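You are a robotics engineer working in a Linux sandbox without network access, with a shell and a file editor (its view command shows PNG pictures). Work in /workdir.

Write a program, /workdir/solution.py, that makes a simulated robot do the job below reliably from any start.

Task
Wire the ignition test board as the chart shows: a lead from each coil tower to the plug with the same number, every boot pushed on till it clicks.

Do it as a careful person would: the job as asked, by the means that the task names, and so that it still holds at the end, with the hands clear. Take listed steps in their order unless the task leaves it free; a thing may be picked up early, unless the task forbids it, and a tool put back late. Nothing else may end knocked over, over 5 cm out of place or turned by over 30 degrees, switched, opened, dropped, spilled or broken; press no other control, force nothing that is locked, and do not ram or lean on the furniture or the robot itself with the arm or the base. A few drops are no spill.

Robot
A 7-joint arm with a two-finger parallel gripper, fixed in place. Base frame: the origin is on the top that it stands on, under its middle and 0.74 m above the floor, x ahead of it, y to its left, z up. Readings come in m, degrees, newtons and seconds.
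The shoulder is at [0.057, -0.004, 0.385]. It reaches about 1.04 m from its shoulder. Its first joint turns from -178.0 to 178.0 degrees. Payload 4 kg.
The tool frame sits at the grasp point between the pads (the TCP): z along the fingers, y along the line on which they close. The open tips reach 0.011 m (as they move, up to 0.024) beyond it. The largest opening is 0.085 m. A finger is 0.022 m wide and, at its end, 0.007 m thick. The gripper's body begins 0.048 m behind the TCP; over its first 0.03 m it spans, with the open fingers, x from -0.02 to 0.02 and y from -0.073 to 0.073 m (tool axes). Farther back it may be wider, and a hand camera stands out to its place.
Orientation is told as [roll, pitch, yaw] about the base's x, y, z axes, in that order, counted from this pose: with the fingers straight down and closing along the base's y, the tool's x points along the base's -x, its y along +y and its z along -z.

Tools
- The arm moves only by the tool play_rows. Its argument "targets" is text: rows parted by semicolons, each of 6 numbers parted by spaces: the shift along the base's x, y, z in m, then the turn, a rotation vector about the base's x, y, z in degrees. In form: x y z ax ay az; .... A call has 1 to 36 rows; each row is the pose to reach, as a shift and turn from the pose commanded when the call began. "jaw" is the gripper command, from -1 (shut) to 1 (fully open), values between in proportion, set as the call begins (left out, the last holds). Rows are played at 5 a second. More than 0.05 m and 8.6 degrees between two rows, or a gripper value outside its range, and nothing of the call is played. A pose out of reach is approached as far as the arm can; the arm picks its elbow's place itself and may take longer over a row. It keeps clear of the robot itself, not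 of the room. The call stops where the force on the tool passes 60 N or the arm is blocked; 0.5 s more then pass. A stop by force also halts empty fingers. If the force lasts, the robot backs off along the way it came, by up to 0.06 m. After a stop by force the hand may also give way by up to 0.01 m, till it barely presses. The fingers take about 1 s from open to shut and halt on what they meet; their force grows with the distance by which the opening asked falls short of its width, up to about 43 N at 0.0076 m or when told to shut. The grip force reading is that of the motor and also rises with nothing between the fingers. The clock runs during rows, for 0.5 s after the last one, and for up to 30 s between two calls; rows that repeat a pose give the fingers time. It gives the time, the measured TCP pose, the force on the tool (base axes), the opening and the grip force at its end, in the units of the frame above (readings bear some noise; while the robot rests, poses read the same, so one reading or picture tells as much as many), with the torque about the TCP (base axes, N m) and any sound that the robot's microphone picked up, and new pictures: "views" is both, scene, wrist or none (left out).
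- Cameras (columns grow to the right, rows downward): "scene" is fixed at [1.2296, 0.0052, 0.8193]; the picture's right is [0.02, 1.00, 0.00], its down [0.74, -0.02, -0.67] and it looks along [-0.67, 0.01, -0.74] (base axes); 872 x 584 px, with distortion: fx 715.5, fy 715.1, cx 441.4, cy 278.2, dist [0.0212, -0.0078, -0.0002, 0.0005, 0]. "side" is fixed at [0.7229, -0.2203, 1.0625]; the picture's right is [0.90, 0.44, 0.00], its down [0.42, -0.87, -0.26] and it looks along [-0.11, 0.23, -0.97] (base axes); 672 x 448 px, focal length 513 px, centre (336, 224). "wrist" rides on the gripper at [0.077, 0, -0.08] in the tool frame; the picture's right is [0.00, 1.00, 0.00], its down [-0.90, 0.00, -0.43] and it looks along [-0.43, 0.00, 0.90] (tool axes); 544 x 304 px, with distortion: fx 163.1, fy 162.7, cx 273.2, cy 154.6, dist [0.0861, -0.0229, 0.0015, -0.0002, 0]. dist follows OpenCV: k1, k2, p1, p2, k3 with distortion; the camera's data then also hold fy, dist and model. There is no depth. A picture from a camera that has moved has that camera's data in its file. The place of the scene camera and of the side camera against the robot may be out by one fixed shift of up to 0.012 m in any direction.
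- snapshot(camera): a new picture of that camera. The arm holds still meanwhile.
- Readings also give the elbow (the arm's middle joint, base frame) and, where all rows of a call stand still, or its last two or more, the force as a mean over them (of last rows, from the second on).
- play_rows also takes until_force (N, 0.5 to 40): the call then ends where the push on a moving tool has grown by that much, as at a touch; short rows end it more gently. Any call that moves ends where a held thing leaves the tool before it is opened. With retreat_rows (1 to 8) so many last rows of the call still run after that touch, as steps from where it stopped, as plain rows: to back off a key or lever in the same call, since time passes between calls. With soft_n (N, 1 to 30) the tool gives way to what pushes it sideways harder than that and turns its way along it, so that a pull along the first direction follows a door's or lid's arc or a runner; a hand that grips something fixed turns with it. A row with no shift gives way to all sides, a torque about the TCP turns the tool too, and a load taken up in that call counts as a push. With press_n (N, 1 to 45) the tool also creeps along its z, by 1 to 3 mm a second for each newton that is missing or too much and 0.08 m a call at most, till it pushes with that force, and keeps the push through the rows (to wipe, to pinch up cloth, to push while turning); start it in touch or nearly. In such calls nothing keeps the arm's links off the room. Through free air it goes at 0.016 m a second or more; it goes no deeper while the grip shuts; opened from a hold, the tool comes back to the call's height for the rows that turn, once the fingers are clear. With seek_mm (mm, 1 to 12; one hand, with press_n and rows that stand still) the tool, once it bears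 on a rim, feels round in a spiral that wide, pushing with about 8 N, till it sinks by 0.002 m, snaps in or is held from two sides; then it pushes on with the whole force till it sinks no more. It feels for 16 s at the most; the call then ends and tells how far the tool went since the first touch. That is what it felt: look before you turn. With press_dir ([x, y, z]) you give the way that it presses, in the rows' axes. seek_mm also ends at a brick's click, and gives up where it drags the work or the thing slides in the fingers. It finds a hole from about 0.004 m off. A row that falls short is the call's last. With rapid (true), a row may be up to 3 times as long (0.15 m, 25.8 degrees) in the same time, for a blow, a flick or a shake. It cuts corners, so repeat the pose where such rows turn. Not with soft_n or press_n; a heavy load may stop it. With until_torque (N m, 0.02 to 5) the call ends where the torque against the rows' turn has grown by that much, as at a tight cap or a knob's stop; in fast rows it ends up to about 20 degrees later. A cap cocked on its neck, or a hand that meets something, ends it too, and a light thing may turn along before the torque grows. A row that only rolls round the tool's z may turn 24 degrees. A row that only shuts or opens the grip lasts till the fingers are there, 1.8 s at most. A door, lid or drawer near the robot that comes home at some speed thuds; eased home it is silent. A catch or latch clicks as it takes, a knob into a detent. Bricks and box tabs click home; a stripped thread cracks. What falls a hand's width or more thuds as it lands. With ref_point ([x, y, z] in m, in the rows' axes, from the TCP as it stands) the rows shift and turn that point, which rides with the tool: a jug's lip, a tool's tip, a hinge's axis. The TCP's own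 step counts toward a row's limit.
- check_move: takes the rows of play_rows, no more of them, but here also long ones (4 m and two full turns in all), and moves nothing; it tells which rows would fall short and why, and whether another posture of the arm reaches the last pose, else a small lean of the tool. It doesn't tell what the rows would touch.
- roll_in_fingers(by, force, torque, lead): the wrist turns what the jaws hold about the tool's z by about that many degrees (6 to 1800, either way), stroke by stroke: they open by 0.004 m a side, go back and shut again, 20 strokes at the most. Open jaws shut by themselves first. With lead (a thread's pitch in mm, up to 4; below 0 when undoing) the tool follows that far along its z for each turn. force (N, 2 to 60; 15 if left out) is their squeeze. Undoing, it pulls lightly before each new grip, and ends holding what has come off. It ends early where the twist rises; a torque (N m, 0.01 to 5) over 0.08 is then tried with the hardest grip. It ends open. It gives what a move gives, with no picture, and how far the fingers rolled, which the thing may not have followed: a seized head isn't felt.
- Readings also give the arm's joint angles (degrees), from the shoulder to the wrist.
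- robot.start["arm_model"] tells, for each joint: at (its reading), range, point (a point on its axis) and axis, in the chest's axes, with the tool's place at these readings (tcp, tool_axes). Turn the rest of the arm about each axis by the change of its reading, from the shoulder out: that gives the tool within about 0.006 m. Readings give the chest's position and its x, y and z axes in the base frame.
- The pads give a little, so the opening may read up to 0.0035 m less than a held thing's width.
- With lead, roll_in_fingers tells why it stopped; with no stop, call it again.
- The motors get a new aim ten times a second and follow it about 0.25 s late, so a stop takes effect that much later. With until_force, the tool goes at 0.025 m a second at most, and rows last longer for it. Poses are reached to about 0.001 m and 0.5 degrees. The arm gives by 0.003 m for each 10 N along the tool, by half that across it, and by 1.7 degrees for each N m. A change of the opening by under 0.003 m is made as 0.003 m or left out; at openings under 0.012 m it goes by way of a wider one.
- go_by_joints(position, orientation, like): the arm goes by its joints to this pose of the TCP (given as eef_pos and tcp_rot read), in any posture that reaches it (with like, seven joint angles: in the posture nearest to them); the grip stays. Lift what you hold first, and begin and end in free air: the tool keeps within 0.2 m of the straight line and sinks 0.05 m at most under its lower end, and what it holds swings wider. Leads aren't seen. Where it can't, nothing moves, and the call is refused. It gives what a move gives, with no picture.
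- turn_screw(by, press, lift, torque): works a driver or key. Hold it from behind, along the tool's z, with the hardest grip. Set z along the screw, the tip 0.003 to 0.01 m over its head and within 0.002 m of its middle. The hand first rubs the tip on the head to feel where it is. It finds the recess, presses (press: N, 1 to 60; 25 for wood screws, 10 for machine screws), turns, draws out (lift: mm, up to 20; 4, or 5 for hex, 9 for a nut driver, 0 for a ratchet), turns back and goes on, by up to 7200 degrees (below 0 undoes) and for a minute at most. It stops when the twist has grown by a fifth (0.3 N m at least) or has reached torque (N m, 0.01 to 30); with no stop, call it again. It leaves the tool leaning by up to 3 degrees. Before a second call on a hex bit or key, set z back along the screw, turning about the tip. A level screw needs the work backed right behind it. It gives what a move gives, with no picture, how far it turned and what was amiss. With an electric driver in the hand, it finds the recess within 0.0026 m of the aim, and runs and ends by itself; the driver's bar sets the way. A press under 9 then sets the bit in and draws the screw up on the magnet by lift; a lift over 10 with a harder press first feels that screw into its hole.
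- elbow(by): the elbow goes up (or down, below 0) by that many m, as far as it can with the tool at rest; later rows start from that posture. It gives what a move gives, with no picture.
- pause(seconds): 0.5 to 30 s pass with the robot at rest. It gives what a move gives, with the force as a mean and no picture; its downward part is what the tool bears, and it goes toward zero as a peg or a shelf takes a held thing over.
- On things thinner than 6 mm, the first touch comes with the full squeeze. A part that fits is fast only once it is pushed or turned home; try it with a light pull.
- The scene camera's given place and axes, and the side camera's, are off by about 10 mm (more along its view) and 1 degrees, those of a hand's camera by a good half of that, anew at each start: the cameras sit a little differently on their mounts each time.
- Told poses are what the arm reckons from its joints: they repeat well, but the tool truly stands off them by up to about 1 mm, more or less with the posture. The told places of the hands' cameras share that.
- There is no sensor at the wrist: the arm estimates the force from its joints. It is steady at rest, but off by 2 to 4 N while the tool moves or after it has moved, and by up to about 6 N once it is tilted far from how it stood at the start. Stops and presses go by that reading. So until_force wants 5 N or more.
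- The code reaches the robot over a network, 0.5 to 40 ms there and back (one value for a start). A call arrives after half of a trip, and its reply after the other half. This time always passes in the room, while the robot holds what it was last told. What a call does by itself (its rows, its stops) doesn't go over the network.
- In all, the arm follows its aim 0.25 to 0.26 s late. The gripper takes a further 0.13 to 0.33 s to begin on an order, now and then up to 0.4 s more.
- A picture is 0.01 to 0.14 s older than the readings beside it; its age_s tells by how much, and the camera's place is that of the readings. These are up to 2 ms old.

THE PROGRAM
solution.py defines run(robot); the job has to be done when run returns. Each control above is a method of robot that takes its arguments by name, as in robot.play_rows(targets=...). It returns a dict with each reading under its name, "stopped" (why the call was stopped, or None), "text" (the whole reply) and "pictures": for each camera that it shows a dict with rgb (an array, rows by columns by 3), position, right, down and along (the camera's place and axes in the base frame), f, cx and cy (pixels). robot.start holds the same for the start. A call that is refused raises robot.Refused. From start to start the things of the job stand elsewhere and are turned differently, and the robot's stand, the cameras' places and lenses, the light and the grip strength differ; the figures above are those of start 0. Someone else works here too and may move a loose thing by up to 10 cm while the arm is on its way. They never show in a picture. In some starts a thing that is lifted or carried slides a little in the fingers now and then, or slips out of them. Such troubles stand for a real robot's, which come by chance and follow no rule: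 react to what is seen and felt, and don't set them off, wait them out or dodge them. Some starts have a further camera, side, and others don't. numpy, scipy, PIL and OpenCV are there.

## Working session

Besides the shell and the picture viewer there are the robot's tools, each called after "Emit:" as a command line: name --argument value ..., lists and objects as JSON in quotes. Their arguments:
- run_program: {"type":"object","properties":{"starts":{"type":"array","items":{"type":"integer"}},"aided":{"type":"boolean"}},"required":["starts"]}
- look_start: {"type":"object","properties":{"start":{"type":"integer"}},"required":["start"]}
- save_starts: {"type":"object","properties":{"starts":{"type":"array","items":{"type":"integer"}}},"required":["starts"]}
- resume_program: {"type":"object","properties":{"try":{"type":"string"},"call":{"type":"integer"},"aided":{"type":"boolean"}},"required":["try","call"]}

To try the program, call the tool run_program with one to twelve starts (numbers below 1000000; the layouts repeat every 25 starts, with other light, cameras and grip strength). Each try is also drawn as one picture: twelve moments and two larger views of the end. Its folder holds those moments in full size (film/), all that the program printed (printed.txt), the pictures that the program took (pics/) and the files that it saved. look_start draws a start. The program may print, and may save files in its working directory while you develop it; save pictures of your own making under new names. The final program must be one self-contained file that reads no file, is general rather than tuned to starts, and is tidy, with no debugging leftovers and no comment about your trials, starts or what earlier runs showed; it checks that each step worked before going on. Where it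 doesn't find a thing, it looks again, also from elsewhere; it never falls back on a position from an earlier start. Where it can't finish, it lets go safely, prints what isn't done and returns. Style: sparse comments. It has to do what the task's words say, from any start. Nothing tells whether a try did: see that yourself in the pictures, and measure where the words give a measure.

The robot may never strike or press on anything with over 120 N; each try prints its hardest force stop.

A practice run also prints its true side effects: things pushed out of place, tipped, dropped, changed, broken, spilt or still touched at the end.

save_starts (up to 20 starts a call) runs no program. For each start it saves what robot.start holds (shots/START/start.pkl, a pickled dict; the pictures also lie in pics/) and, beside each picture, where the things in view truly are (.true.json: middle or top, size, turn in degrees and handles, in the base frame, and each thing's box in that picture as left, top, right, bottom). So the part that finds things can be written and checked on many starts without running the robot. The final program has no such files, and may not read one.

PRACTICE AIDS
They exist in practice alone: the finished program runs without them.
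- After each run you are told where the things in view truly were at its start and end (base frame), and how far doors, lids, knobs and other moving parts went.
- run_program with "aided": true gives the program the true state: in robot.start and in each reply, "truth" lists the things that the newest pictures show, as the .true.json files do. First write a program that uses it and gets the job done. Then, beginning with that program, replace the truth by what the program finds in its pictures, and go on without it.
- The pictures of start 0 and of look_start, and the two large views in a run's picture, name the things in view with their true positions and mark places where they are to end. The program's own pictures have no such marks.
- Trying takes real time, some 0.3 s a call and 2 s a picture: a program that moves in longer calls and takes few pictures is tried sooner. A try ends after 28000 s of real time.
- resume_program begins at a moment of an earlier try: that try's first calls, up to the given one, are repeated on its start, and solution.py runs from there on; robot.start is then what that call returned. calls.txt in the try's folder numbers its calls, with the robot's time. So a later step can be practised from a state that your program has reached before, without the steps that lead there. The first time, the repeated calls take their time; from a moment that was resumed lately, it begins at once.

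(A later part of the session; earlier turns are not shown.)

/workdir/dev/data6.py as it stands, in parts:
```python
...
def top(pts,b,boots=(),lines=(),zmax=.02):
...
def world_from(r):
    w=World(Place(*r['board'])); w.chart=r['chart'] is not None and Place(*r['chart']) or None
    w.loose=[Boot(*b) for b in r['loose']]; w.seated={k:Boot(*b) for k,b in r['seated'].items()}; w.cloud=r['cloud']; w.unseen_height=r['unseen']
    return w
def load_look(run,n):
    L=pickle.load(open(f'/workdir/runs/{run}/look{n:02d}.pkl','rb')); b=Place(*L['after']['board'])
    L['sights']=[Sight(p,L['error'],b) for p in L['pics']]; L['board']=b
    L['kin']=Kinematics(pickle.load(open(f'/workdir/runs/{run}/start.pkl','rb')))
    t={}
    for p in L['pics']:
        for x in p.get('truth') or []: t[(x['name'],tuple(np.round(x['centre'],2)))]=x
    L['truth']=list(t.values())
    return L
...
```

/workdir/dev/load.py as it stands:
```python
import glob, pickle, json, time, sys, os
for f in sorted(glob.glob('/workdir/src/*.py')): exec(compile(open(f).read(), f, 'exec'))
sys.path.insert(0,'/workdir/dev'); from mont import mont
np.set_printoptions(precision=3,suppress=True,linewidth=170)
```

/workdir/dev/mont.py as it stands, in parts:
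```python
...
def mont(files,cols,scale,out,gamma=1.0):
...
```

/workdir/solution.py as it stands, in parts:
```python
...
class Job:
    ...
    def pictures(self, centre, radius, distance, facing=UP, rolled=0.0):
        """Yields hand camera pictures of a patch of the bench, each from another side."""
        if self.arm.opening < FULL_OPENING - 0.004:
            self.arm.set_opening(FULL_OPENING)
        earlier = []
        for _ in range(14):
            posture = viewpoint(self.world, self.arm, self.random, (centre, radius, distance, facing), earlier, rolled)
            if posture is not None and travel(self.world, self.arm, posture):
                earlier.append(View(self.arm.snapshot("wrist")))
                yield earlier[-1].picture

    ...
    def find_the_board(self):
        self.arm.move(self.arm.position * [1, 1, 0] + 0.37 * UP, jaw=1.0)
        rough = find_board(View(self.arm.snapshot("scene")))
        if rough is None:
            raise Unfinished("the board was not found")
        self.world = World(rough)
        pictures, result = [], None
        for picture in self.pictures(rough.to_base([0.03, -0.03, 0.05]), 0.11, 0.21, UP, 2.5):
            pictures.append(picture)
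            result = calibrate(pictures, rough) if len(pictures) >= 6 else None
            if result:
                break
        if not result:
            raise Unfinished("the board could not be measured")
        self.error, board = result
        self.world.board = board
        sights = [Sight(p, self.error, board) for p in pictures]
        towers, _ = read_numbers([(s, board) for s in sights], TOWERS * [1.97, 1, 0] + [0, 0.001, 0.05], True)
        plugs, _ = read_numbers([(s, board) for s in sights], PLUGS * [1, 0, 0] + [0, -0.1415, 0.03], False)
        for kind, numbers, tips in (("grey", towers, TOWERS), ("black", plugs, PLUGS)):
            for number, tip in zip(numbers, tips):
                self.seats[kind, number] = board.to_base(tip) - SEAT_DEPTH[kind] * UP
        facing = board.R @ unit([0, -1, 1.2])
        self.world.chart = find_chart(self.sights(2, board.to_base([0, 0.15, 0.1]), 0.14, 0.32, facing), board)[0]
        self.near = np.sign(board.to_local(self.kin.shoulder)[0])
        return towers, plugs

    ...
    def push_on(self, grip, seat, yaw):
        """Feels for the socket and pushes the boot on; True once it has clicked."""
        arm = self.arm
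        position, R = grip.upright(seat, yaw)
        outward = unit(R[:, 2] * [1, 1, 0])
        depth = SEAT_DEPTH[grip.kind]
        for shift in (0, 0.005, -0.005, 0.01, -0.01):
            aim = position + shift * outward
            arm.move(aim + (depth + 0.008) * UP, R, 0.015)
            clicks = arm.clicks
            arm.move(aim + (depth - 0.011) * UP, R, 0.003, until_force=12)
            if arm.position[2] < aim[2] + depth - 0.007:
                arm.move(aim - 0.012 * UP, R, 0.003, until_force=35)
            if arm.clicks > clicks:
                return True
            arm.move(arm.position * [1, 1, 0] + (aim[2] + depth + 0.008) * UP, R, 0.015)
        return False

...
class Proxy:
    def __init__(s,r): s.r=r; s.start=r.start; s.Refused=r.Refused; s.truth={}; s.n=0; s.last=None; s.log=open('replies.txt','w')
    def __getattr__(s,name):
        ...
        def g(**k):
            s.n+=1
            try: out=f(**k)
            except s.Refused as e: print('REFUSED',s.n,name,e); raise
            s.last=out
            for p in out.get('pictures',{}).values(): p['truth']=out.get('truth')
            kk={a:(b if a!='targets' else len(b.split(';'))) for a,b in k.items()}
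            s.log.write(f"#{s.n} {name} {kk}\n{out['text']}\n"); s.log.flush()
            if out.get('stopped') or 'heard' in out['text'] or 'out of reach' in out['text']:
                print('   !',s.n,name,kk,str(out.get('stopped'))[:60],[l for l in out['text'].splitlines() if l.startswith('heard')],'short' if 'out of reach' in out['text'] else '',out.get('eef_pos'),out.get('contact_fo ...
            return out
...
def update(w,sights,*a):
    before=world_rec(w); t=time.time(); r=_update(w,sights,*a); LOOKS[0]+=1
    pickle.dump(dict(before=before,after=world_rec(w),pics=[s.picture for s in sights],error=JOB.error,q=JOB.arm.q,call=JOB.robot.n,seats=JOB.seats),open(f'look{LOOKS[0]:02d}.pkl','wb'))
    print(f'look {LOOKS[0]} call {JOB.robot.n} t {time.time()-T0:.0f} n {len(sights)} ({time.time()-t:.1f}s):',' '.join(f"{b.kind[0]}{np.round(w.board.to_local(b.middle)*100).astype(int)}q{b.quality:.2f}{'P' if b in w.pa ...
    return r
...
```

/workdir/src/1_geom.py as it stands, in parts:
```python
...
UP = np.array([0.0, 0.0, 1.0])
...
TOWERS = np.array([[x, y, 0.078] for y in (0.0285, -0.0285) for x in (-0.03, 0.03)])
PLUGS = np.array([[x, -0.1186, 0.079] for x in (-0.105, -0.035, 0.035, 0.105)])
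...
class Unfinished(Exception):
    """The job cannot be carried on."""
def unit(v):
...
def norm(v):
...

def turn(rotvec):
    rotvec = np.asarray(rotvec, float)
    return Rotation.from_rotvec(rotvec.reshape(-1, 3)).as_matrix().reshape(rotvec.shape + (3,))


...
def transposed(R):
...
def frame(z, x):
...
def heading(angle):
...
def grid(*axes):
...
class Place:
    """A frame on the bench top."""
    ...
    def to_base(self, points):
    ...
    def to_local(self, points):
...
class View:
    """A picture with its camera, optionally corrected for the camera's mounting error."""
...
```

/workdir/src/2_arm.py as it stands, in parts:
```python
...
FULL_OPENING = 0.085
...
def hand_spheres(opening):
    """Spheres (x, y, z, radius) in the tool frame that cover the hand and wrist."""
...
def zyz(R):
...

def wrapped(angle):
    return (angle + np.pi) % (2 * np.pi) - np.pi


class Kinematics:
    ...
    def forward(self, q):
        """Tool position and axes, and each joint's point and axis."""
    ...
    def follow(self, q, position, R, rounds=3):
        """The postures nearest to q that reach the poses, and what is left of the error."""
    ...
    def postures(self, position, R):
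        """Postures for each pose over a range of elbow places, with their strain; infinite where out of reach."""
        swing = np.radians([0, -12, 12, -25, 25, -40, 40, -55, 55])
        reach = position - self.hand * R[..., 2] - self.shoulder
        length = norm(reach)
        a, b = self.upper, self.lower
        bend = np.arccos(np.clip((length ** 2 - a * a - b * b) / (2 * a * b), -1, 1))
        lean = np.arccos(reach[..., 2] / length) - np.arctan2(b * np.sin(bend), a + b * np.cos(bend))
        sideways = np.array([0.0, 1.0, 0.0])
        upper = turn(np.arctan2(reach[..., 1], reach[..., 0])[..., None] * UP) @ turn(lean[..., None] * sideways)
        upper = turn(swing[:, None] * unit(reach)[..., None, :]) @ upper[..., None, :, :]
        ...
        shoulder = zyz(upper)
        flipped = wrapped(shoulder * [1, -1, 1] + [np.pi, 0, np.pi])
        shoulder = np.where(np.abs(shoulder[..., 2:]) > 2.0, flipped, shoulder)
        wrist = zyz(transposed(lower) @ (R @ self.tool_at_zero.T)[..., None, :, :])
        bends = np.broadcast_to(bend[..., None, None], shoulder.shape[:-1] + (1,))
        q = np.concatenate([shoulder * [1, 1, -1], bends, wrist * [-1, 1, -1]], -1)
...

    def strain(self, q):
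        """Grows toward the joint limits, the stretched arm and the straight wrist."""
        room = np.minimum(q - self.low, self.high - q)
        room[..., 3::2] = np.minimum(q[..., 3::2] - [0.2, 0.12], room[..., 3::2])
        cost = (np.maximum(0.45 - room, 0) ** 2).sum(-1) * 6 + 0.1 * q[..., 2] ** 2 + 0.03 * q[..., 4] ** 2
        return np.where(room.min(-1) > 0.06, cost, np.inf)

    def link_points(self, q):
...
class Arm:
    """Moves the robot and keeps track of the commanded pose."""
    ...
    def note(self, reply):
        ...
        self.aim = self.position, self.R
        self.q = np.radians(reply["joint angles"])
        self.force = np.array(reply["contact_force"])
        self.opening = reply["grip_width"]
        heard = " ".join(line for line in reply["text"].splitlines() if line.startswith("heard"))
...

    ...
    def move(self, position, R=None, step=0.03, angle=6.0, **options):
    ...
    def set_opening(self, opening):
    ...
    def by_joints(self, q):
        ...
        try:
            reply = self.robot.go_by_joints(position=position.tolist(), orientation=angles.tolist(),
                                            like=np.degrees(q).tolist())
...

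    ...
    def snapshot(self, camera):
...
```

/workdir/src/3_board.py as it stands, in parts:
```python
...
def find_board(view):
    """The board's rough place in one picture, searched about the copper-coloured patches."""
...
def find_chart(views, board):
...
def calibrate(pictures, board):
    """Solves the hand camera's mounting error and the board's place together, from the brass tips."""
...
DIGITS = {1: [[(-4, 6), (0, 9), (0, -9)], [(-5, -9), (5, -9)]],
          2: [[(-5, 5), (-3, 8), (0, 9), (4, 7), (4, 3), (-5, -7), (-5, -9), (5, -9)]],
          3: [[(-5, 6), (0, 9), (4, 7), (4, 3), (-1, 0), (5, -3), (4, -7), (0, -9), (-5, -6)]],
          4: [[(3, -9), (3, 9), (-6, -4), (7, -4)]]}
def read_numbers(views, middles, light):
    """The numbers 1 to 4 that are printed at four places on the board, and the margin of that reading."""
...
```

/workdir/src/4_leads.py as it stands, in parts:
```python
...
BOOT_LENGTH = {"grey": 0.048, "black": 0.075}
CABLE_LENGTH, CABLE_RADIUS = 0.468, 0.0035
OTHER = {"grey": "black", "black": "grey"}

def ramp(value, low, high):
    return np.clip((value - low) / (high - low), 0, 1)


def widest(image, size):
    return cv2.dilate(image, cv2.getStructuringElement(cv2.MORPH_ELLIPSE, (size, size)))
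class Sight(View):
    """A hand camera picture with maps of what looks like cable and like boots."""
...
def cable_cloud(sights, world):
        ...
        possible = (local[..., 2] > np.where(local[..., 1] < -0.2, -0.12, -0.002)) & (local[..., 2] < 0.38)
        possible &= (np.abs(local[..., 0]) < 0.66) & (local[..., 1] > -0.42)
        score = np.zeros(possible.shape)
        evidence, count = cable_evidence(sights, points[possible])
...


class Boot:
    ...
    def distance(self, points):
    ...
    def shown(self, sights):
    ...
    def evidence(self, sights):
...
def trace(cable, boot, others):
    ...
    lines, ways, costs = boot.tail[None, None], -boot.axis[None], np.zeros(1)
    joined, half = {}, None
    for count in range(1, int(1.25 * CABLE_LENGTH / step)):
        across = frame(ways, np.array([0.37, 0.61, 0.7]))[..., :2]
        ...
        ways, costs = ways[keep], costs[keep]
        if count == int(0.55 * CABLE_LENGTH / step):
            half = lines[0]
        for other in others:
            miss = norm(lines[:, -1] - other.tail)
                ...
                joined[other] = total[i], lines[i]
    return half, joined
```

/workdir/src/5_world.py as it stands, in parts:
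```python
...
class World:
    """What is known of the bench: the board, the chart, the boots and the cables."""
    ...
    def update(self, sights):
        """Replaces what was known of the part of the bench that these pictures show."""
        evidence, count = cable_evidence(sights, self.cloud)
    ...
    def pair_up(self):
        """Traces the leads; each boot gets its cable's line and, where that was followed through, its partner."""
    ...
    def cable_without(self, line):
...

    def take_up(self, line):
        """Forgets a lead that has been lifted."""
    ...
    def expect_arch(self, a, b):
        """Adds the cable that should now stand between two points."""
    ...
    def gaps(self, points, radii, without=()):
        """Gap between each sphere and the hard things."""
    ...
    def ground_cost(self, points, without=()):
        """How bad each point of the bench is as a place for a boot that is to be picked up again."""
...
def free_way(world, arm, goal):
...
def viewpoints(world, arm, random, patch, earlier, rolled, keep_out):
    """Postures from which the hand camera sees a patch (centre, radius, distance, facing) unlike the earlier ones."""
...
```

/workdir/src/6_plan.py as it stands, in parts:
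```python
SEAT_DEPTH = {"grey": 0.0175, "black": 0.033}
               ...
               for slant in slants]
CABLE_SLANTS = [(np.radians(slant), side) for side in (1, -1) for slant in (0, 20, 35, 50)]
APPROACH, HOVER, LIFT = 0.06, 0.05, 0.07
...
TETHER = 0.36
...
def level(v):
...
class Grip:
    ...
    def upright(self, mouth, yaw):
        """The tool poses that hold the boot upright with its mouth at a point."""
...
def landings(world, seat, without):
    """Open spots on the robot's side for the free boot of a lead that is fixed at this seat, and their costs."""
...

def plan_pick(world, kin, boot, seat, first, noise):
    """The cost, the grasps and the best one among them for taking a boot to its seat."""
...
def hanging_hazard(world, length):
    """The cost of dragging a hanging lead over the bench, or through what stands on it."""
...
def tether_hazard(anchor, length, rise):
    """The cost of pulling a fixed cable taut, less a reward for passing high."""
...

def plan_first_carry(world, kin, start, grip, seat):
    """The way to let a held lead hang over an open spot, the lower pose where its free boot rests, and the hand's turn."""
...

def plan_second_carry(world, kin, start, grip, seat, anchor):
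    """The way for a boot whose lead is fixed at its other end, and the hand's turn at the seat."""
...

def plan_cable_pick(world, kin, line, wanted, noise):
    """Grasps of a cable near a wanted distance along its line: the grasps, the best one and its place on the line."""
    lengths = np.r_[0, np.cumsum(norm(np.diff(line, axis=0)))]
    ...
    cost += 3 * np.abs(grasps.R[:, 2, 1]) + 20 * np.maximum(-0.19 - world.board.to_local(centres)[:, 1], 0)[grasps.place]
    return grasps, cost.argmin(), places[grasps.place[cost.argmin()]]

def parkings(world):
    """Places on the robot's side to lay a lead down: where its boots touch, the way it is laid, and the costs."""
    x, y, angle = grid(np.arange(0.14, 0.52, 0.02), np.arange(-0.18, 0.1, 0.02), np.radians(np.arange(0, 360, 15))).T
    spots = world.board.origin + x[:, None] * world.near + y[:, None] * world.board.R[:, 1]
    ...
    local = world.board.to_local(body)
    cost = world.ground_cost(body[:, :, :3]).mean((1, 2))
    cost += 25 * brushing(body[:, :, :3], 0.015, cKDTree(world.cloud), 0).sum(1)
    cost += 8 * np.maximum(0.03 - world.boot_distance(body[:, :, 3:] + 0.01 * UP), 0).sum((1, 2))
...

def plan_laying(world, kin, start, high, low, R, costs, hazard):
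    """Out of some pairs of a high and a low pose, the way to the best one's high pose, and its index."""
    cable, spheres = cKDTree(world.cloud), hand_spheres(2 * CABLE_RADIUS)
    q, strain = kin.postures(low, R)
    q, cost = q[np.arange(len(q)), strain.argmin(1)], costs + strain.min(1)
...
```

```bash
cd /workdir && python3 - <<'E'
p='src/4_leads.py'; s=open(p).read()
s=s.replace('''    joined, half = {}, None
''','''    joined, sure = {}, None
''')
s=s.replace('''        if count == int(0.55 * CABLE_LENGTH / step):
            half = lines[0]
''','''        if count <= 8 or (costs[0] < 15 + 0.7 * count and count * step <= CABLE_LENGTH):
            sure = lines[0]
''')
s=s.replace('''    return half, joined''','''    return sure, joined''')
open(p,'w').write(s)
p='src/5_world.py'; s=open(p).read()
s=s.replace('''    def take_up(self, line):''','''    def covered(self, line):
        """From 0 to 1, how surely another cable lies across this one."""
        offset = self.cable_without(line).data[:, None] - line
        on_top = (norm(offset[..., :2]) < 0.012) & (offset[..., 2] > 0.0035) & (offset[..., 2] < 0.03)
        return min(on_top.any(1).sum() / 6, 1)

    def is_far(self, boot):
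        return (boot.middle - self.board.origin) @ self.near < 0

    def take_up(self, line):''')
open(p,'w').write(s)
p='src/6_plan.py'; s=open(p).read()
s=s.replace('''def plan_laying(world, kin, start, high, low, R, costs, hazard):
    """Out of some pairs of a high and a low pose, the way to the best one's high pose, and its index."""
    cable, spheres = cKDTree(world.cloud), hand_spheres(2 * CABLE_RADIUS)
''','''def plan_laying(world, kin, start, spheres, high, low, R, costs, hazard):
    """Out of some pairs of a high and a low pose, the way to the best one's high pose, and its index."""
    if len(costs) == 0:
        return None, 0
    cable = cKDTree(world.cloud)
''')
s=s.replace('''    return grasps, cost.argmin(), places[grasps.place[cost.argmin()]]''','''    return grasps, cost.argmin(), lengths[places][grasps.place[cost.argmin()]]''')
s=s.replace('''the grasps, the best one and its place on the line."""''','''the grasps, the best one and its distance."""''')
open(p,'w').write(s)
E
cat > src/7_job.py <<'E'
OVER_BOARD = (-0.17, 0.17, -0.17, 0.08, 0.33)
HELD_WIDTH = {"grey": (0.012, 0.025), "black": (0.01, 0.022), "cable": (0.0012, 0.009)}


class Job:
    def __init__(self, robot):
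        self.robot = robot
        self.arm = Arm(robot)
        self.kin = self.arm.kin
        self.random = np.random.default_rng(1)
        self.world = self.error = None
        self.seats = {}
        self.setbacks = 0

    def noise(self, count):
        """Random costs that make each new attempt differ from the last."""
        return self.random.random(count) * min(0.6 * self.setbacks, 2.5)

    def travel(self, goals):
        """Takes the empty hand to the first of some postures that has an easy way, else to the easiest."""
        arm, best = self.arm, (np.inf, None)
        for goal in goals:
            best = min(best, free_way(self.world, arm, goal), key=lambda option: option[0])
            if best[0] < 1.5:
                break
        if best[1] is not None:
            return arm.run(best[1])
        if arm.position[2] < 0.3:
            arm.move(arm.position + 0.04 * UP - 0.02 * arm.R[:, 2], None, 0.005, until_force=12)
        return False

    def pictures(self, centre, radius, distance, facing=UP, rolled=0.0, keep_out=None):
        """Yields hand camera pictures of a patch of the bench, each from another side."""
        arm, earlier = self.arm, []
        for _ in range(14):
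            goals = viewpoints(self.world, arm, self.random, (centre, radius, distance, facing), earlier, rolled, keep_out)
            if self.travel(itertools.islice(goals, 0, 16, 4)):
                if arm.opening < FULL_OPENING - 0.004:
                    arm.set_opening(FULL_OPENING)
                earlier.append(View(arm.snapshot("wrist")))
                yield earlier[-1].picture

    def sights(self, count, *patch, **options):
        pictures = itertools.islice(self.pictures(*patch, **options), count)
        return [Sight(p, self.error, self.world.board) for p in pictures]

    def look(self, count, *patch, **options):
        sights = self.sights(count, *patch, **options)
        if len(sights) < 3:
            return
        world = self.world
        for key, boot in list(world.seated.items()):
            if boot.shown(sights) > 3 and boot.evidence(sights) < 0.3:
                closer = self.sights(5, boot.middle, 0.03, 0.2)
                if closer and boot.shown(closer) > 3 and boot.evidence(closer) < 0.3:
                    del world.seated[key]
        world.update(sights)

    def find_the_board(self):
        self.arm.move(self.arm.position * [1, 1, 0] + 0.37 * UP, jaw=1.0)
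        rough = find_board(View(self.arm.snapshot("scene")))
        if rough is None:
            raise Unfinished("the board was not found")
        self.world = World(rough, self.kin.shoulder)
        pictures, result = [], None
        for picture in self.pictures(rough.to_base([0.03, -0.03, 0.05]), 0.11, 0.21, UP, 2.5):
            pictures.append(picture)
            result = calibrate(pictures, rough) if len(pictures) >= 6 else None
            if result:
                break
        if not result:
            raise Unfinished("the board could not be measured")
        self.error, board = result
        self.world.board = board
        sights = [Sight(p, self.error, board) for p in pictures]
        towers, _ = read_numbers([(s, board) for s in sights], TOWERS * [1.97, 1, 0] + [0, 0.001, 0.05], True)
        plugs, _ = read_numbers([(s, board) for s in sights], PLUGS * [1, 0, 0] + [0, -0.1415, 0.03], False)
        for kind, numbers, tips in (("grey", towers, TOWERS), ("black", plugs, PLUGS)):
            for number, tip in zip(numbers, tips):
                self.seats[kind, number] = board.to_base(tip) - SEAT_DEPTH[kind] * UP
        facing = board.R @ unit([0, -1, 1.2])
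        self.world.chart = find_chart(self.sights(2, board.to_base([0, 0.15, 0.1]), 0.14, 0.32, facing), board)[0]

    def survey(self, *sides):
        """Looks over the robot's side of the board (1), the board itself (0) or its far side (-1)."""
        world = self.world
        for side in sides:
            if side:
                self.look(6, world.board.to_base([0, -0.07, 0]) + 0.32 * side * world.near, 0.16, 0.27)
            else:
                self.look(6, world.board.to_base([0, -0.05, 0.13]), 0.15, 0.27, keep_out=OVER_BOARD)

    def found_again(self, boot):
        same = [b for b in self.world.loose if b.kind == boot.kind and norm(b.middle - boot.middle) < 0.02]
        return same[0] if same else None

    def holds(self, kind):
        return HELD_WIDTH[kind][0] < self.arm.opening < HELD_WIDTH[kind][1]

    def take(self, grasps, i, boot=None):
        """Grasps a boot, or else a cable, and lifts it a little; False where the fingers don't hold it."""
        arm, position, R = self.arm, grasps.position[i], grasps.R[i]
        kind = boot.kind if boot else "cable"
        arm.set_opening(grasps.opening[i])
        if not self.travel([grasps.q[i]]):
            return False
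        if boot:
            sights = 6 * [Sight(arm.snapshot("wrist"), self.error, self.world.board, arm.opening)]
            if boot.shown(sights) > 3 and boot.evidence(sights) < 0.3:
                return False
        arm.move(position - 0.02 * R[:, 2], R, 0.015)
        arm.move(position + (0 if boot else 0.0015) * R[:, 2], R, 0.005, until_force=12)
        arm.set_opening(0)
        if self.holds(kind):
            arm.move(position + LIFT * UP, R, 0.015)
        if self.holds(kind):
            return True
        self.let_go(grasps.opening[i])
        return False

    def let_go(self, opening):
        arm = self.arm
        arm.move(arm.position, arm.R)
        arm.set_opening(opening)
        arm.move(arm.position - APPROACH * arm.R[:, 2], None, 0.015)

    def push_on(self, grip, seat, yaw):
        """Feels for the socket and pushes the boot on; True once it has clicked."""
        arm, depth = self.arm, SEAT_DEPTH[grip.kind]
        position, R = grip.upright(seat, yaw)
        clicks = arm.clicks
        for shift in (0, 0.005, -0.005, 0.01, -0.01):
            aim = position + shift * level(R[:, 2])
            arm.move(aim + (depth + 0.01) * UP, R, 0.015)
            if not self.holds(grip.kind):
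                break
            arm.move(aim - 0.014 * UP, R, 0.003, until_force=20)
            if arm.clicks == clicks and arm.position[2] < aim[2] + depth - 0.007:
                arm.move(aim - 0.02 * UP, R, 0.003, until_force=30)
            if arm.clicks > clicks:
                return True
            arm.move(arm.position * [1, 1, 0] + (aim[2] + depth + 0.01) * UP, R, 0.005, until_force=25)
        return False

    def put_aside(self, grip, seat, hazard):
        """Stands a boot that could not be fitted on an open spot."""
        arm = self.arm
        spots, costs = landings(self.world, seat, [])
        spot, yaw = grid(range(len(spots)), np.radians(np.arange(0, 360, 30))).T
        low, R = grip.upright(spots[spot.astype(int)] + 0.025 * UP, yaw)
        way, i = plan_laying(self.world, self.kin, arm.q, grip.spheres(), low + 0.13 * UP, low, R,
                             costs[spot.astype(int)], hazard)
        if way is not None and arm.run(way, 0.03, 6):
            arm.move(low[i], R[i], 0.005, until_force=10)

    def fit(self, boot, key, fixed=None):
        """Takes a boot to its tower or plug and pushes it on; fixed is the lead's other boot where that is on."""
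        world, arm, seat = self.world, self.arm, self.seats[key]
        _, grasps, i = plan_pick(world, self.kin, boot, seat, not fixed, self.noise)
        if i is None or not self.take(grasps, i, boot):
            return False
        grip = grasps.grip(i, boot, world.lines[boot])
        world.take_up(world.lines[boot])
        if fixed:
            other_end, hazard = fixed.tail, tether_hazard(fixed.tail, TETHER, 0)
            way, yaw = plan_second_carry(world, self.kin, arm.q, grip, seat, fixed.tail) or (None, 0)
            there = way is not None and arm.run(way, 0.03, 6)
        else:
            hazard = None
            way, low, yaw, other_end = plan_first_carry(world, self.kin, arm.q, grip, seat) or (None, 0, 0, seat)
            there = (way is not None and arm.run(way, 0.03, 6) and arm.move(low, None, 0.015)
                     and arm.move(*grip.upright(seat + HOVER * UP, yaw), 0.015))
        done = there and self.push_on(grip, seat, yaw)
        if not done and self.holds(boot.kind):
            self.put_aside(grip, seat, hazard)
        self.let_go(2 * boot.radius + 0.012)
        if done:
            world.seated[key] = Boot(boot.kind, seat, -UP)
            world.expect_arch(world.seated[key].tail, other_end)
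            self.look(6, (seat + other_end) / 2 * [1, 1, 0] + 0.13 * UP, 0.15, 0.27, keep_out=OVER_BOARD)
        else:
            self.survey(0, 1)
        return done

    def move_by_cable(self, boot, wanted, poses):
        """Takes a cable at about a distance from its boot and lays it down by the best of the poses offered."""
        world, arm, line = self.world, self.arm, self.world.lines[boot]
        pick = plan_cable_pick(world, self.kin, line, wanted, self.noise)
        if pick is None or not self.take(*pick[:2]):
            return False
        world.take_up(line)
        high, low, R, costs, hazard = poses(pick[2])
        way, i = plan_laying(world, self.kin, arm.q, hand_spheres(arm.opening), high, low, R, costs, hazard)
        laid = way is not None and arm.run(way, 0.03, 6) and self.holds("cable") and arm.move(low[i], R[i], 0.015)
        laid = laid and self.holds("cable")
        self.let_go(0.025)
        return laid

    def park(self, boot):
        """Moves a whole lead to the robot's side of the board."""
        world = self.world
        self.look(5, world.lines[boot].mean(0), 0.12, 0.19)
        boot = self.found_again(boot)
        if boot is None:
            return False

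        def poses(held):
            hang = max(held + BOOT_LENGTH[boot.kind], CABLE_LENGTH - held + BOOT_LENGTH[OTHER[boot.kind]]) - 0.03
            spots, ways, costs = parkings(world)
            legs = np.sign((boot.tail - self.arm.position) @ self.arm.R[:, 1])
            return (spots - 0.02 * ways + (hang + 0.07) * UP, spots + (hang - 0.03) * ways + 0.045 * UP,
                    frame(-UP, legs * np.cross(ways, UP)), costs, hanging_hazard(world, hang))

        laid = self.move_by_cable(boot, CABLE_LENGTH / 2, poses)
        self.survey(*((1,) if laid else (-1, 0, 1)))
        return laid

    def shift_free_end(self, fixed):
        """Moves the free boot of a half fitted lead to an open spot."""
        world = self.world

        def poses(held):
            hang = CABLE_LENGTH - held + BOOT_LENGTH[OTHER[fixed.kind]] - 0.02
            spots, costs = landings(world, fixed.mouth, [])
            spot, yaw = grid(range(len(spots)), np.radians(np.arange(0, 360, 30))).T
            spots, costs = spots[spot.astype(int)], costs[spot.astype(int)]
            high = spots + (hang + 0.06) * UP
            costs = costs + 40 * np.maximum(norm(high - fixed.tail) - 0.85 * held, 0)
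            hanging, tether = hanging_hazard(world, hang), tether_hazard(fixed.tail, 0.85 * held, 0)
            return (high, spots + 0.08 * level(fixed.mouth - spots) + 0.65 * hang * UP, frame(-UP, heading(yaw)), costs,
                    lambda places: hanging(places) + tether(places))

        self.move_by_cable(fixed, CABLE_LENGTH - 0.1, poses)
        self.survey(0, 1)

    def free_end(self, fixed):
        """The loose boot that belongs to a fitted one."""
        world = self.world
        if world.partner.get(fixed) in world.loose:
            return world.partner[fixed]
        spare = [b for b in world.loose if b.kind != fixed.kind and b not in world.partner
                 and norm(b.tail - fixed.tail) < TETHER and world.lines[b][:, 2].max() > 0.1]
        return spare[0] if len(spare) == 1 else None

    def finish_lead(self, fixed, key):
        boot = self.free_end(fixed)
        if boot:
            self.look(4, boot.middle, 0.06, 0.17)
        else:
            self.look(6, self.world.lines[fixed][-1], 0.12, 0.22)
        boot = self.free_end(fixed)
        if boot and self.fit(boot, key, fixed):
            return True
        if self.setbacks % 2 and fixed in self.world.seated.values():
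            self.shift_free_end(fixed)
        elif not boot:
            self.survey(0, 1)
        return False

    def start_lead(self, number):
        """Fits the first boot of the lead that lies best, or else moves a lead to where it can be taken."""
        world = self.world
        far = [b for b in world.loose if world.is_far(b)]
        options = []
        for kind, extra in (("grey", 0.0), ("black", 1.5)):
            for boot in far if far and not world.seated else world.loose:
                if boot.kind == kind and min(options, default=(np.inf,))[0] > extra + 1.5:
                    cost = plan_pick(world, self.kin, boot, self.seats[kind, number], True, self.noise)[0]
                    options.append((cost + extra + 3 * world.covered(world.lines[boot]), len(options), boot))
        cost, _, boot = min(options, default=(np.inf, 0, None))
        others = [b for b in far if not np.isfinite(cost) or b not in (boot, world.partner.get(boot))]
        if far and not world.seated and (others or cost > 5 + self.setbacks):
            return self.park(min(others or far, key=lambda b: world.covered(world.lines[b]) + self.noise(1)[0]))
        if np.isfinite(cost):
            self.look(4, boot.middle, 0.06, 0.17)
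            boot = self.found_again(boot)
            if boot and self.fit(boot, (boot.kind, number)):
                return True
        elif world.loose and self.park(world.loose[self.random.integers(len(world.loose))]):
            return False
        self.survey(*((1,) if self.setbacks % 3 < 2 else (-1, 0, 1)))
        return False

    def open_numbers(self):
        """The leads still to do, from the far side on; the one from the nearest back tower has to cross and goes last."""
        near, back = self.world.near, self.world.board.R[:, 1]
        last = max(DIGITS, key=lambda n: self.seats["grey", n] @ (near + back))
        order = sorted(DIGITS, key=lambda n: (n == last, self.seats["black", n] @ near))
        return [n for n in order if any((kind, n) not in self.world.seated for kind in OTHER)]

    def wire(self):
        self.find_the_board()
        self.survey(1, -1)
        seated = self.world.seated
        for _ in range(40):
            numbers = self.open_numbers()
            if not numbers or self.setbacks > 9:
                break
            begun = [(kind, n) for kind, n in seated if n in numbers]
            if begun:
                kind, number = begun[0]
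                done = self.finish_lead(seated[kind, number], (OTHER[kind], number))
            else:
                done = self.start_lead(numbers[0])
            self.setbacks = 0 if done else self.setbacks + 1
        if self.open_numbers():
            raise Unfinished(f"leads {sorted(self.open_numbers())} are not wired")


def run(robot):
    job = Job(robot)
    try:
        job.wire()
        print("All four leads are on and have clicked.")
    except Unfinished as reason:
        print(f"Not done: {reason}.")
E
cat > dev/hooks.py <<'E'
import pickle, time, sys, traceback
np.set_printoptions(precision=3,suppress=True,linewidth=200)
LOG=open('log.txt','w')
def say(*a): print(*a,file=LOG,flush=True)
class Proxy:
    def __init__(s,r): s.r=r; s.start=r.start; s.Refused=r.Refused; s.n=0; s.last=None; s.clock=0; s.log=open('replies.txt','w')
    def __getattr__(s,name):
        f=getattr(s.r,name)
        def g(**k):
            s.n+=1
            try: out=f(**k)
            except s.Refused as e: say('REFUSED',s.n,name,e); raise
            s.last=out; s.clock=out.get('clock',s.clock)
            for p in out.get('pictures',{}).values(): p['truth']=out.get('truth')
            kk={a:(b if a!='targets' else len(b.split(';'))) for a,b in k.items()} if name!='go_by_joints' else ''
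            s.log.write(f"#{s.n} {name} {kk}\n{out['text']}\n"); s.log.flush()
            heard=[l for l in out['text'].splitlines() if l.startswith('heard')]
            if out.get('stopped') or heard or 'out of reach' in out['text'] or name=='go_by_joints' or norm(np.array(out.get('contact_force',[0,0,0])))>12:
                say('   !',s.n,name,kk,str(out.get('stopped'))[:50],heard,'SHORT' if 'out of reach' in out['text'] else '',out.get('eef_pos'),out.get('contact_force'),out.get('grip_width'))
            return out
        return g
T0=time.time(); LOOKS=[0]
def boot_rec(b): return (b.kind,b.mouth,b.axis,b.quality)
def world_rec(w):
    return dict(board=w.board.pose,shoulder=w.shoulder,chart=w.chart and w.chart.pose,loose=[boot_rec(b) for b in w.loose],seated={k:boot_rec(b) for k,b in w.seated.items()},cloud=w.cloud.copy())
def cm(p): return str(np.round(JOB.world.board.to_local(p)*100).astype(int)).replace('[ ','[').replace('  ',' ')
def stamp(): return f'#{JOB.robot.n} t{JOB.robot.clock:.0f}/{time.time()-T0:.0f}/{time.process_time():.0f}'
_update=World.update
def update(w,sights,*a):
    before=world_rec(w); r=_update(w,sights,*a); LOOKS[0]+=1
    pickle.dump(dict(before=before,after=world_rec(w),pics=[s.picture for s in sights],error=JOB.error,q=JOB.arm.q,call=JOB.robot.n,seats=JOB.seats),open(f'look{LOOKS[0]:02d}.pkl','wb'))
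    say(f'look {LOOKS[0]} {stamp()} n{len(sights)}:',' '.join(f"{b.kind[0]}{cm(b.middle)}{b.quality:.2f}{'S' if w.partner.get(b) in w.seated.values() else 'P' if b in w.partner else ''}" for b in w.loose))
    return r
World.update=update
_init=Job.__init__
def init(s,robot):
    global JOB; JOB=s; pickle.dump(robot.start,open('start.pkl','wb')); _init(s,Proxy(robot))
Job.__init__=init
def brief(x):
    if isinstance(x,Boot): return x.kind[0]+cm(x.middle)
    if isinstance(x,Grasps): return 'G'
    if isinstance(x,np.ndarray): return cm(x) if x.shape==(3,) else f'<{len(x)}>'
    if isinstance(x,float): return f'{x:.2f}'
    if isinstance(x,tuple): return '('+' '.join(brief(y) for y in x)+')'
    if isinstance(x,(int,str,np.integer,bool,np.bool_)) or x is None: return str(x)
    return ''
def logged(name):
    f=getattr(Job,name)
    def g(s,*a,**k):
        if name in ('start_lead','finish_lead','park','shift_free_end','put_aside','fit'): say(f'{name}',*[brief(x) for x in a],stamp(),'setbacks',s.setbacks)
        if name=='take': G,i=a[:2]; say(f'  take cost {G.cost[i]:.2f} at {cm(G.position[i])} z{s.world.board.R.T@G.R[i][:,2]} y{s.world.board.R.T@G.R[i][:,1]} place {G.place[i]} shape {G.shape[i]}')
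        if name=='push_on': R=a[0].upright(a[1],a[2])[1]; say(f'  push_on hand z{s.world.board.R.T@R[:,2]} bend{s.world.board.R.T@R@a[0].bend}')
        r=f(s,*a,**k)
        if name in ('take','push_on','fit','move_by_cable'): say(f'  {name} -> {r} {stamp()} w {s.arm.opening} q {np.degrees(s.arm.q).round()}')
        return r
    setattr(Job,name,g)
for n in ('take','push_on','fit','start_lead','finish_lead','park','shift_free_end','put_aside','move_by_cable'): logged(n)
def logged_fn(name):
    f=globals()[name]
    def g(*a,**k):
        r=f(*a,**k); say(f'    {name}',*[brief(x) for x in a if isinstance(x,Boot)],'->',brief(r)); return r
    globals()[name]=g
for n in ('plan_pick','plan_first_carry','plan_second_carry','plan_cable_pick','plan_laying'): logged_fn(n)
_run=Arm.run
def arm_run(s,way,*a):
    r=_run(s,way,*a)
    if a or not r:
        p=s.kin.forward(way)[0]; say(f'    way {"carry" if a else "free"} ->',r,' '.join(cm(x) for x in p[::8]),f'w {s.opening}',stamp())
        if a and SPY: s.snapshot('scene')
    return r
Arm.run=arm_run
SPY=True
_main=run
def run(robot):
    try: _main(robot)
    except Exception: say(traceback.format_exc()); print(traceback.format_exc()[-300:])
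    say('END',stamp(),sorted(JOB.world.seated))
E
python3 - <<'E'
p='/workdir/dev/data6.py'; s=open(p).read()
s=s.replace("w=World(Place(*r['board']));","w=World(Place(*r['board']),r.get('shoulder',np.array([.057,-.004,.385])));").replace("; w.unseen_height=r['unseen']","")
open(p,'w').write(s)
E
cat > /tmp/a.py <<'E'
exec(open('/workdir/dev/data6.py').read())
zero=lambda n:np.zeros(n)
for run in ('008_start0','008_start7','008_start8','008_start10'):
    L=load_look(run,2); w=world_from(L['after']); kin=L['kin']; t=time.time(); w.pair_up(); print(run,'pair',round(time.time()-t,1),w.board.to_local(w.shoulder))
    cm=lambda p:np.round(w.board.to_local(p)*100).astype(int)
    n=4 if w.near@w.board.R[:,0]<0 else 2
    for b in w.loose:
        t=time.time(); c,G,i=plan_pick(w,kin,b,L['seats'][b.kind,n],True,zero); t1=time.time()
        s=f"{b.kind} {cm(b.middle)} cov {w.covered(w.lines[b]):.1f} cost {c:.2f} ({t1-t:.1f}s)"
        if i is not None:
            w2=world_from(L['after']); w2.take_up(w.lines[b]); q=kin.follow(G.q[i],G.position[i]+LIFT*UP,G.R[i],8)[0]
            r=plan_first_carry(w2,kin,q,G.grip(i,b,w.lines[b]),L['seats'][b.kind,n])
            s+=f" gcost {G.cost[i]:.2f} carry {r and (cm(r[1]),cm(r[3]))} ({time.time()-t1:.1f}s)"
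        if w.is_far(b) and b.kind=='grey':
            t1=time.time(); p=plan_cable_pick(w,kin,w.lines[b],CABLE_LENGTH/2,zero)
            s+=f" cable {p and (cm(p[0].position[p[1]]),round(p[2],2),round(p[0].cost[p[1]],2),w.board.R.T@p[0].R[p[1]][:,2])} ({time.time()-t1:.1f}s)"
        print('  ',s.replace('array','').replace('np.float64',''))
    t=time.time(); sp,ways,c=parkings(w); print('  park',[(cm(sp[k]),np.round(w.board.R.T@ways[k],1),round(c[k],2)) for k in (0,20,59) if k<len(c)],round(time.time()-t,1))
E
python3 /tmp/a.py 2>&1 | sed 's/array//g;s/np.float64//g'
```

```text
008_start0 pair 0.6 [-0.411  0.203  0.385]
   black [32 -2  1] cov 0.0 cost inf (0.1s)
   black [-44   4   1] cov 0.0 cost 1.99 (0.2s) gcost 0.73 carry (([-11, -11,  23]), ([-18,  -4,   0])) (0.2s)
   black [18  1  1] cov 0.5 cost inf (0.0s)
   black [-28  -9   1] cov 0.0 cost 3.36 (0.3s) gcost 2.15 carry (([-11, -11,  21]), ([-18,  -4,   0])) (0.1s)
   grey [24 -1  1] cov 0.5 cost 3.65 (0.2s) gcost 0.60 carry (([-30,   7,  25]), ([-21,   4,   0])) (0.1s) cable (([ 25, -18,   3]), (0.17), (0.44), ([ 0.018, -0.75 , -0.662])) (0.3s)
   grey [39 -2  1] cov 0.0 cost inf (0.1s) cable None (0.3s)
   grey [-38   5   1] cov 0.0 cost 0.85 (0.2s) gcost 0.04 carry (([-10,   3,  25]), ([-19,   8,   0])) (0.2s)
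   grey [-23  -7   1] cov 0.0 cost 0.97 (0.3s) gcost 0.36 carry (([-10,   3,  25]), ([-19,   8,   0])) (0.2s)
  park [(([-50, -10,   0]), ([0.9, 0.5, 0. ]), (0.01)), (([-50, -14,   0]), ([0.7, 0.7, 0. ]), (0.3)), (([-20,   2,   0]), ([-1. , -0.3,  0. ]), (0.53))] 0.2
008_start7 pair 0.5 [0.457 0.155 0.385]
   black [-24   7   1] cov 0.0 cost 2.07 (0.3s) gcost 1.21 carry (([13, -8, 22]), ([23, -5,  0])) (0.2s)
   black [36 -6  1] cov 0.0 cost 1.52 (0.3s) gcost 0.71 carry (([13, -7, 23]), ([23, -5,  0])) (0.2s)
   black [20  4  1] cov 0.0 cost 1.35 (0.2s) gcost 0.53 carry (([13, -7, 23]), ([23, -5,  0])) (0.1s)
   black [-39  13   1] cov 0.0 cost inf (0.1s)
   grey [-33  12   1] cov 0.0 cost 3.04 (0.2s) gcost 0.77 carry (([ 9,  4, 25]), ([17, 11,  0])) (0.1s) cable (([-29,  -8,   3]), (0.2), (0.21), ([-0.532, -0.48 , -0.698])) (0.3s)
   grey [26  3  1] cov 0.0 cost 1.06 (0.2s) gcost 0.02 carry (([13,  4, 25]), ([22,  8,  0])) (0.1s)
   grey [40 -8  1] cov 0.0 cost 1.13 (0.2s) gcost 0.06 carry (([14, -8, 25]), ([24, -5,  0])) (0.1s)
  park [(([ 50, -16,   0]), ([-1.,  0.,  0.]), (0.38)), (([ 46, -16,   0]), ([-1.,  0.,  0.]), (1.03)), (([ 50, -16,   0]), ([-0.9,  0.5,  0. ]), (1.31))] 0.1
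008_start8 pair 0.6 [0.357 0.154 0.385]
   black [-41   7   1] cov 0.0 cost 3.95 (0.2s) gcost 1.96 carry (([ 17, -13,  22]), ([23, -5,  0])) (0.2s)
   black [-30   2   1] cov 0.0 cost 1.59 (0.3s) gcost 0.73 carry (([13, -9, 23]), ([23, -5,  0])) (0.2s)
   black [24  4  1] cov 0.3 cost 1.33 (0.2s) gcost 0.49 carry (([13, -9, 23]), ([23, -5,  0])) (0.1s)
   black [35  0  1] cov 0.0 cost 1.71 (0.2s) gcost 0.63 carry (([13, -9, 23]), ([23, -5,  0])) (0.2s)
   grey [-35   6   1] cov 0.0 cost 2.19 (0.2s) gcost 1.15 carry (([ 5,  5, 25]), ([13, 13,  0])) (0.2s) cable (([-37, -18,   3]), (0.25), (0.17), ([-0.659,  0.228, -0.717])) (0.3s)
   grey [30  2  1] cov 0.3 cost 1.07 (0.2s) gcost 0.03 carry (([14, -6, 26]), ([24, -5,  0])) (0.2s)
   grey [-23   1   1] cov 0.0 cost 0.94 (0.2s) gcost 0.02 carry (([14, -6, 25]), ([24, -5,  0])) (0.1s) cable (([-22, -22,   3]), (0.25), (0.45), ([-0.728,  0.124, -0.675])) (0.3s)
   grey [40 -2  1] cov 0.0 cost 0.92 (0.1s) gcost 0.10 carry (([14, -6, 26]), ([24, -5,  0])) (0.1s)
  park [(([ 50, -14,   0]), ([-1.,  0.,  0.]), (0.17)), (([ 44, -16,   0]), ([-0.9,  0.5,  0. ]), (0.72)), (([ 28, -14,   0]), ([-0.5,  0.9,  0. ]), (1.09))] 0.1
008_start10 pair 0.6 [0.457 0.157 0.385]
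   black [ 38 -11   1] cov 1.0 cost 1.83 (0.4s) gcost 0.84 carry (([ 13, -14,  24]), ([ 23, -14,   0])) (0.1s)
   black [25 -4  1] cov 1.0 cost 1.59 (0.4s) gcost 0.74 carry (([13, -7, 23]), ([23, -5,  0])) (0.1s)
   black [-25  -4   1] cov 1.0 cost inf (0.1s)
   black [-41  12   1] cov 0.0 cost inf (0.0s)
   grey [-19  -3   1] cov 1.0 cost 2.53 (0.2s) gcost 1.64 carry (([13,  3, 25]), ([21,  9,  0])) (0.1s) cable (([-18, -18,   3]), (0.14), (0.58), ([ 0.053, -0.293, -0.955])) (0.3s)
   grey [30 -7  1] cov 1.0 cost 1.13 (0.3s) gcost 0.03 carry (([12,  6, 25]), ([21,  9,  0])) (0.2s)
   grey [ 44 -13   1] cov 0.0 cost 1.18 (0.3s) gcost 0.09 carry (([12,  4, 25]), ([21,  9,  0])) (0.1s)
   grey [-35  14   1] cov 0.0 cost inf (0.0s) cable (([-28,  -8,   3]), (0.23), (0.74), ([-0.292, -0.188, -0.938])) (0.2s)
  park [(([22,  4,  0]), ([0.3, 1. , 0. ]), (0.34)), (([20,  0,  0]), ([0.3, 1. , 0. ]), (0.79)), (([36, -2,  0]), ([-0.5,  0.9,  0. ]), (1.25))] 0.1
```

```bash
cd /workdir && python3 - <<'E'
p='src/2_arm.py'; s=open(p).read()
s=s.replace('''        flipped = wrapped(shoulder * [1, -1, 1] + [np.pi, 0, np.pi])
        shoulder = np.where(np.abs(shoulder[..., 2:]) > 2.0, flipped, shoulder)
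        wrist = zyz(transposed(lower) @ (R @ self.tool_at_zero.T)[..., None, :, :])
''','''        shoulder = np.where(np.abs(shoulder[..., 2:]) > 2.0, flipped(shoulder), shoulder)
        wrist = zyz(transposed(lower) @ (R @ self.tool_at_zero.T)[..., None, :, :])
        wrist = np.where((np.abs(wrist[..., :1]) > 1.7) & (wrist[..., 1:2] < 0.45), flipped(wrist), wrist)
''')
s=s.replace('''def wrapped(angle):
    return (angle + np.pi) % (2 * np.pi) - np.pi
''','''def flipped(angles):
    """The other set of z-y-z angles for the same turn."""
    return (angles * [1, -1, 1] + [0, np.pi, 0]) % (2 * np.pi) - np.pi
''')
s=s.replace('''[0.2, 0.12], room[..., 3::2])
        cost = (np.maximum(0.45 - room, 0) ** 2).sum(-1) * 6 + 0.1 * q[..., 2] ** 2 + 0.03 * q[..., 4] ** 2
''','''[0.2, -0.65], room[..., 3::2])
        cost = (np.maximum(0.45 - room, 0) ** 2).sum(-1) * 6 + 0.1 * q[..., 2] ** 2 + 0.03 * q[..., 4] ** 2
        cost += 0.7 * ramp(q[..., 5], 0.5, 0.1)
''')
open(p,'w').write(s)
p='src/4_leads.py'; s=open(p).read()
r='''def ramp(value, low, high):
    return np.clip((value - low) / (high - low), 0, 1)


'''
s=s.replace(r,''); open(p,'w').write(s)
p='src/1_geom.py'; s=open(p).read()
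s=s.replace('def turn(rotvec)',r+'def turn(rotvec)'); open(p,'w').write(s)
p='src/6_plan.py'; s=open(p).read()
s=s.replace('(0, 20, 35, 50)]','(0, 20, 35, 48, 60)]').replace('np.arange(0.14, 0.52, 0.02)','np.arange(0.14, 0.47, 0.02)')
s=s.replace('''    cost = world.ground_cost(body[:, :, :3]).mean((1, 2))
''','''    cost = world.ground_cost(body[:, :, :3]).mean((1, 2)) + 10 * np.maximum(-0.1 - y, 0)
''')
open(p,'w').write(s)
E
cat > /tmp/b.py <<'E'
exec(open('/workdir/dev/data6.py').read())
ims=[]
for run in ('008_start0','008_start7','008_start10'):
    L=load_look(run,2); w=world_from(L['after']); w.pair_up()
    ims.append(top(w.cloud,w.board,w.loose,[w.lines[b] for b in w.loose if b.kind=='grey'])[:420,120:1180])
    zero=lambda n:np.zeros(n)
    for b in w.loose:
        if w.is_far(b) and b.kind=='grey':
            p=plan_cable_pick(w,L['kin'],w.lines[b],CABLE_LENGTH/2,zero)
            print(p and (w.board.to_local(p[0].position[p[1]]),round(p[2],2),round(p[0].cost[p[1]],2),w.board.R.T@p[0].R[p[1]][:,2],np.degrees(p[0].q[p[1]]).round()))
mont(ims,1,.9,'/workdir/view/a.png')
E
python3 /tmp/b.py | sed 's/array//g;s/np.float64//g'
```

```text
(([ 0.252, -0.176,  0.026]), (0.17), (0.45), ([ 0.018, -0.726, -0.687]), ([  35.,   78.,   -0.,   50.,   58.,   58., -114.]))
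None
(([-0.308, -0.102,  0.026]), (0.23), (0.65), ([-0.712, -0.149, -0.687]), ([ -46.,   76.,  -41.,   83.,  134.,   38., -109.]))
(([-0.175, -0.182,  0.028]), (0.14), (0.58), ([ 0.053, -0.293, -0.955]), ([-26.,  73.,   0.,  40., -19.,  65.,  89.]))
(([-0.277, -0.079,  0.028]), (0.23), (0.72), ([-0.486, -0.314, -0.816]), ([-20.,  65.,  25.,  80., -93.,  29.,  94.]))
```

View /workdir/view/a.png

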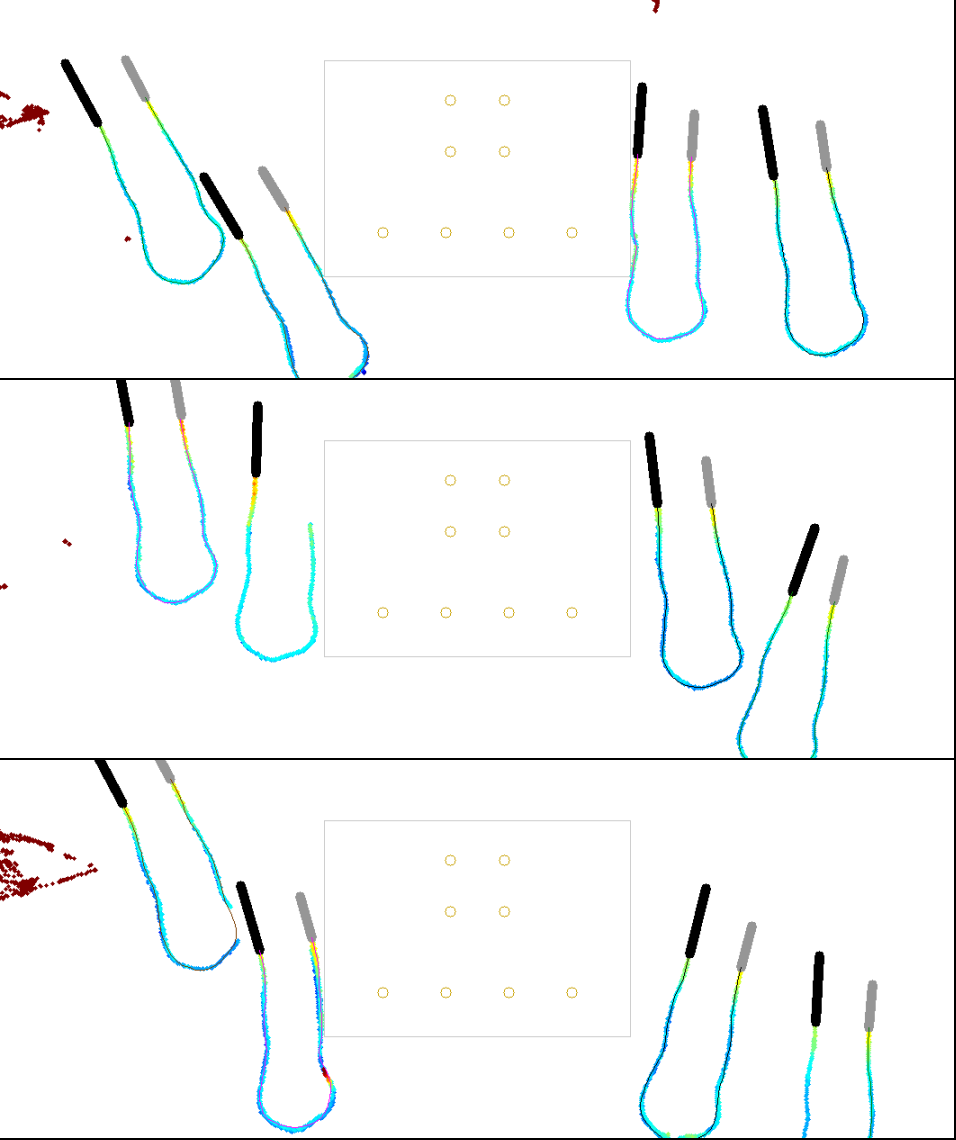

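```bash
cd /workdir && python3 - <<'E'
p='src/5_world.py'; s=open(p).read()
i=s.index('    def covered('); j=s.index('    def is_far(')
s=s[:i]+'''    def covered(self, boot):
        """From 0 to 1, how surely another lead lies across this one."""
        own, most = self.lines[boot], 0
        for other, line in self.lines.items():
            offset = np.vstack([line, other.middle, other.mouth])[:, None] - own
            rises = offset[(norm(offset[..., :2]) < 0.01) & (np.abs(offset[..., 2]) < 0.03), 2]
            if other not in (boot, self.partner.get(boot)) and len(rises):
                most = max(most, ramp(rises.mean(), 0, 0.004))
        return most

'''+s[j:]
open(p,'w').write(s)
p='src/7_job.py'; s=open(p).read()
s=s.replace('world.covered(world.lines[boot])','world.covered(boot)').replace('world.covered(world.lines[b])','world.covered(b)')
open(p,'w').write(s)
p='src/4_leads.py'; s=open(p).read()
s=s.replace('''        possible &= (np.abs(local[..., 0]) < 0.66) & (local[..., 1] > -0.42)
''','''        possible &= (np.abs(local[..., 0]) < np.where(local[..., 2] < 0.06, 0.62, 0.42)) & (local[..., 1] > -0.42)
''')
open(p,'w').write(s)
E
cat > /tmp/b.py <<'E'
exec(open('/workdir/dev/data6.py').read())
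L=load_look('008_start0',2); w=world_from(L['after']); w.pair_up(); kin=L['kin']
b=[b for b in w.loose if b.kind=='grey' and w.board.to_local(b.middle)[0]>.35][0]
_r=reaching
def reaching(world,kin,position,R,shifts):
    print('cands',len(position))
    q,s=kin.postures(position,R); print('finite',np.isfinite(s.min(1)).sum())
    q=q[np.arange(len(q)),s.argmin(1)][np.isfinite(s.min(1))]; k=np.isfinite(s.min(1))
    for sh in shifts:
        m,e=kin.follow(q,(position+sh)[k],R[k],6); print((e<.001).sum(),np.isfinite(kin.strain(m)).sum(),np.sort(world.gaps(kin.link_points(m),.05).min(-1))[-5:])
    print(np.degrees(q[:10]).round())
    return _r(world,kin,position,R,shifts)
print(plan_cable_pick(w,kin,w.lines[b],.234,lambda n:np.zeros(n)))
E
python3 /tmp/b.py
```

```text
cands 215
finite 0
0 0 []
0 0 []
0 0 []
[]
None
```

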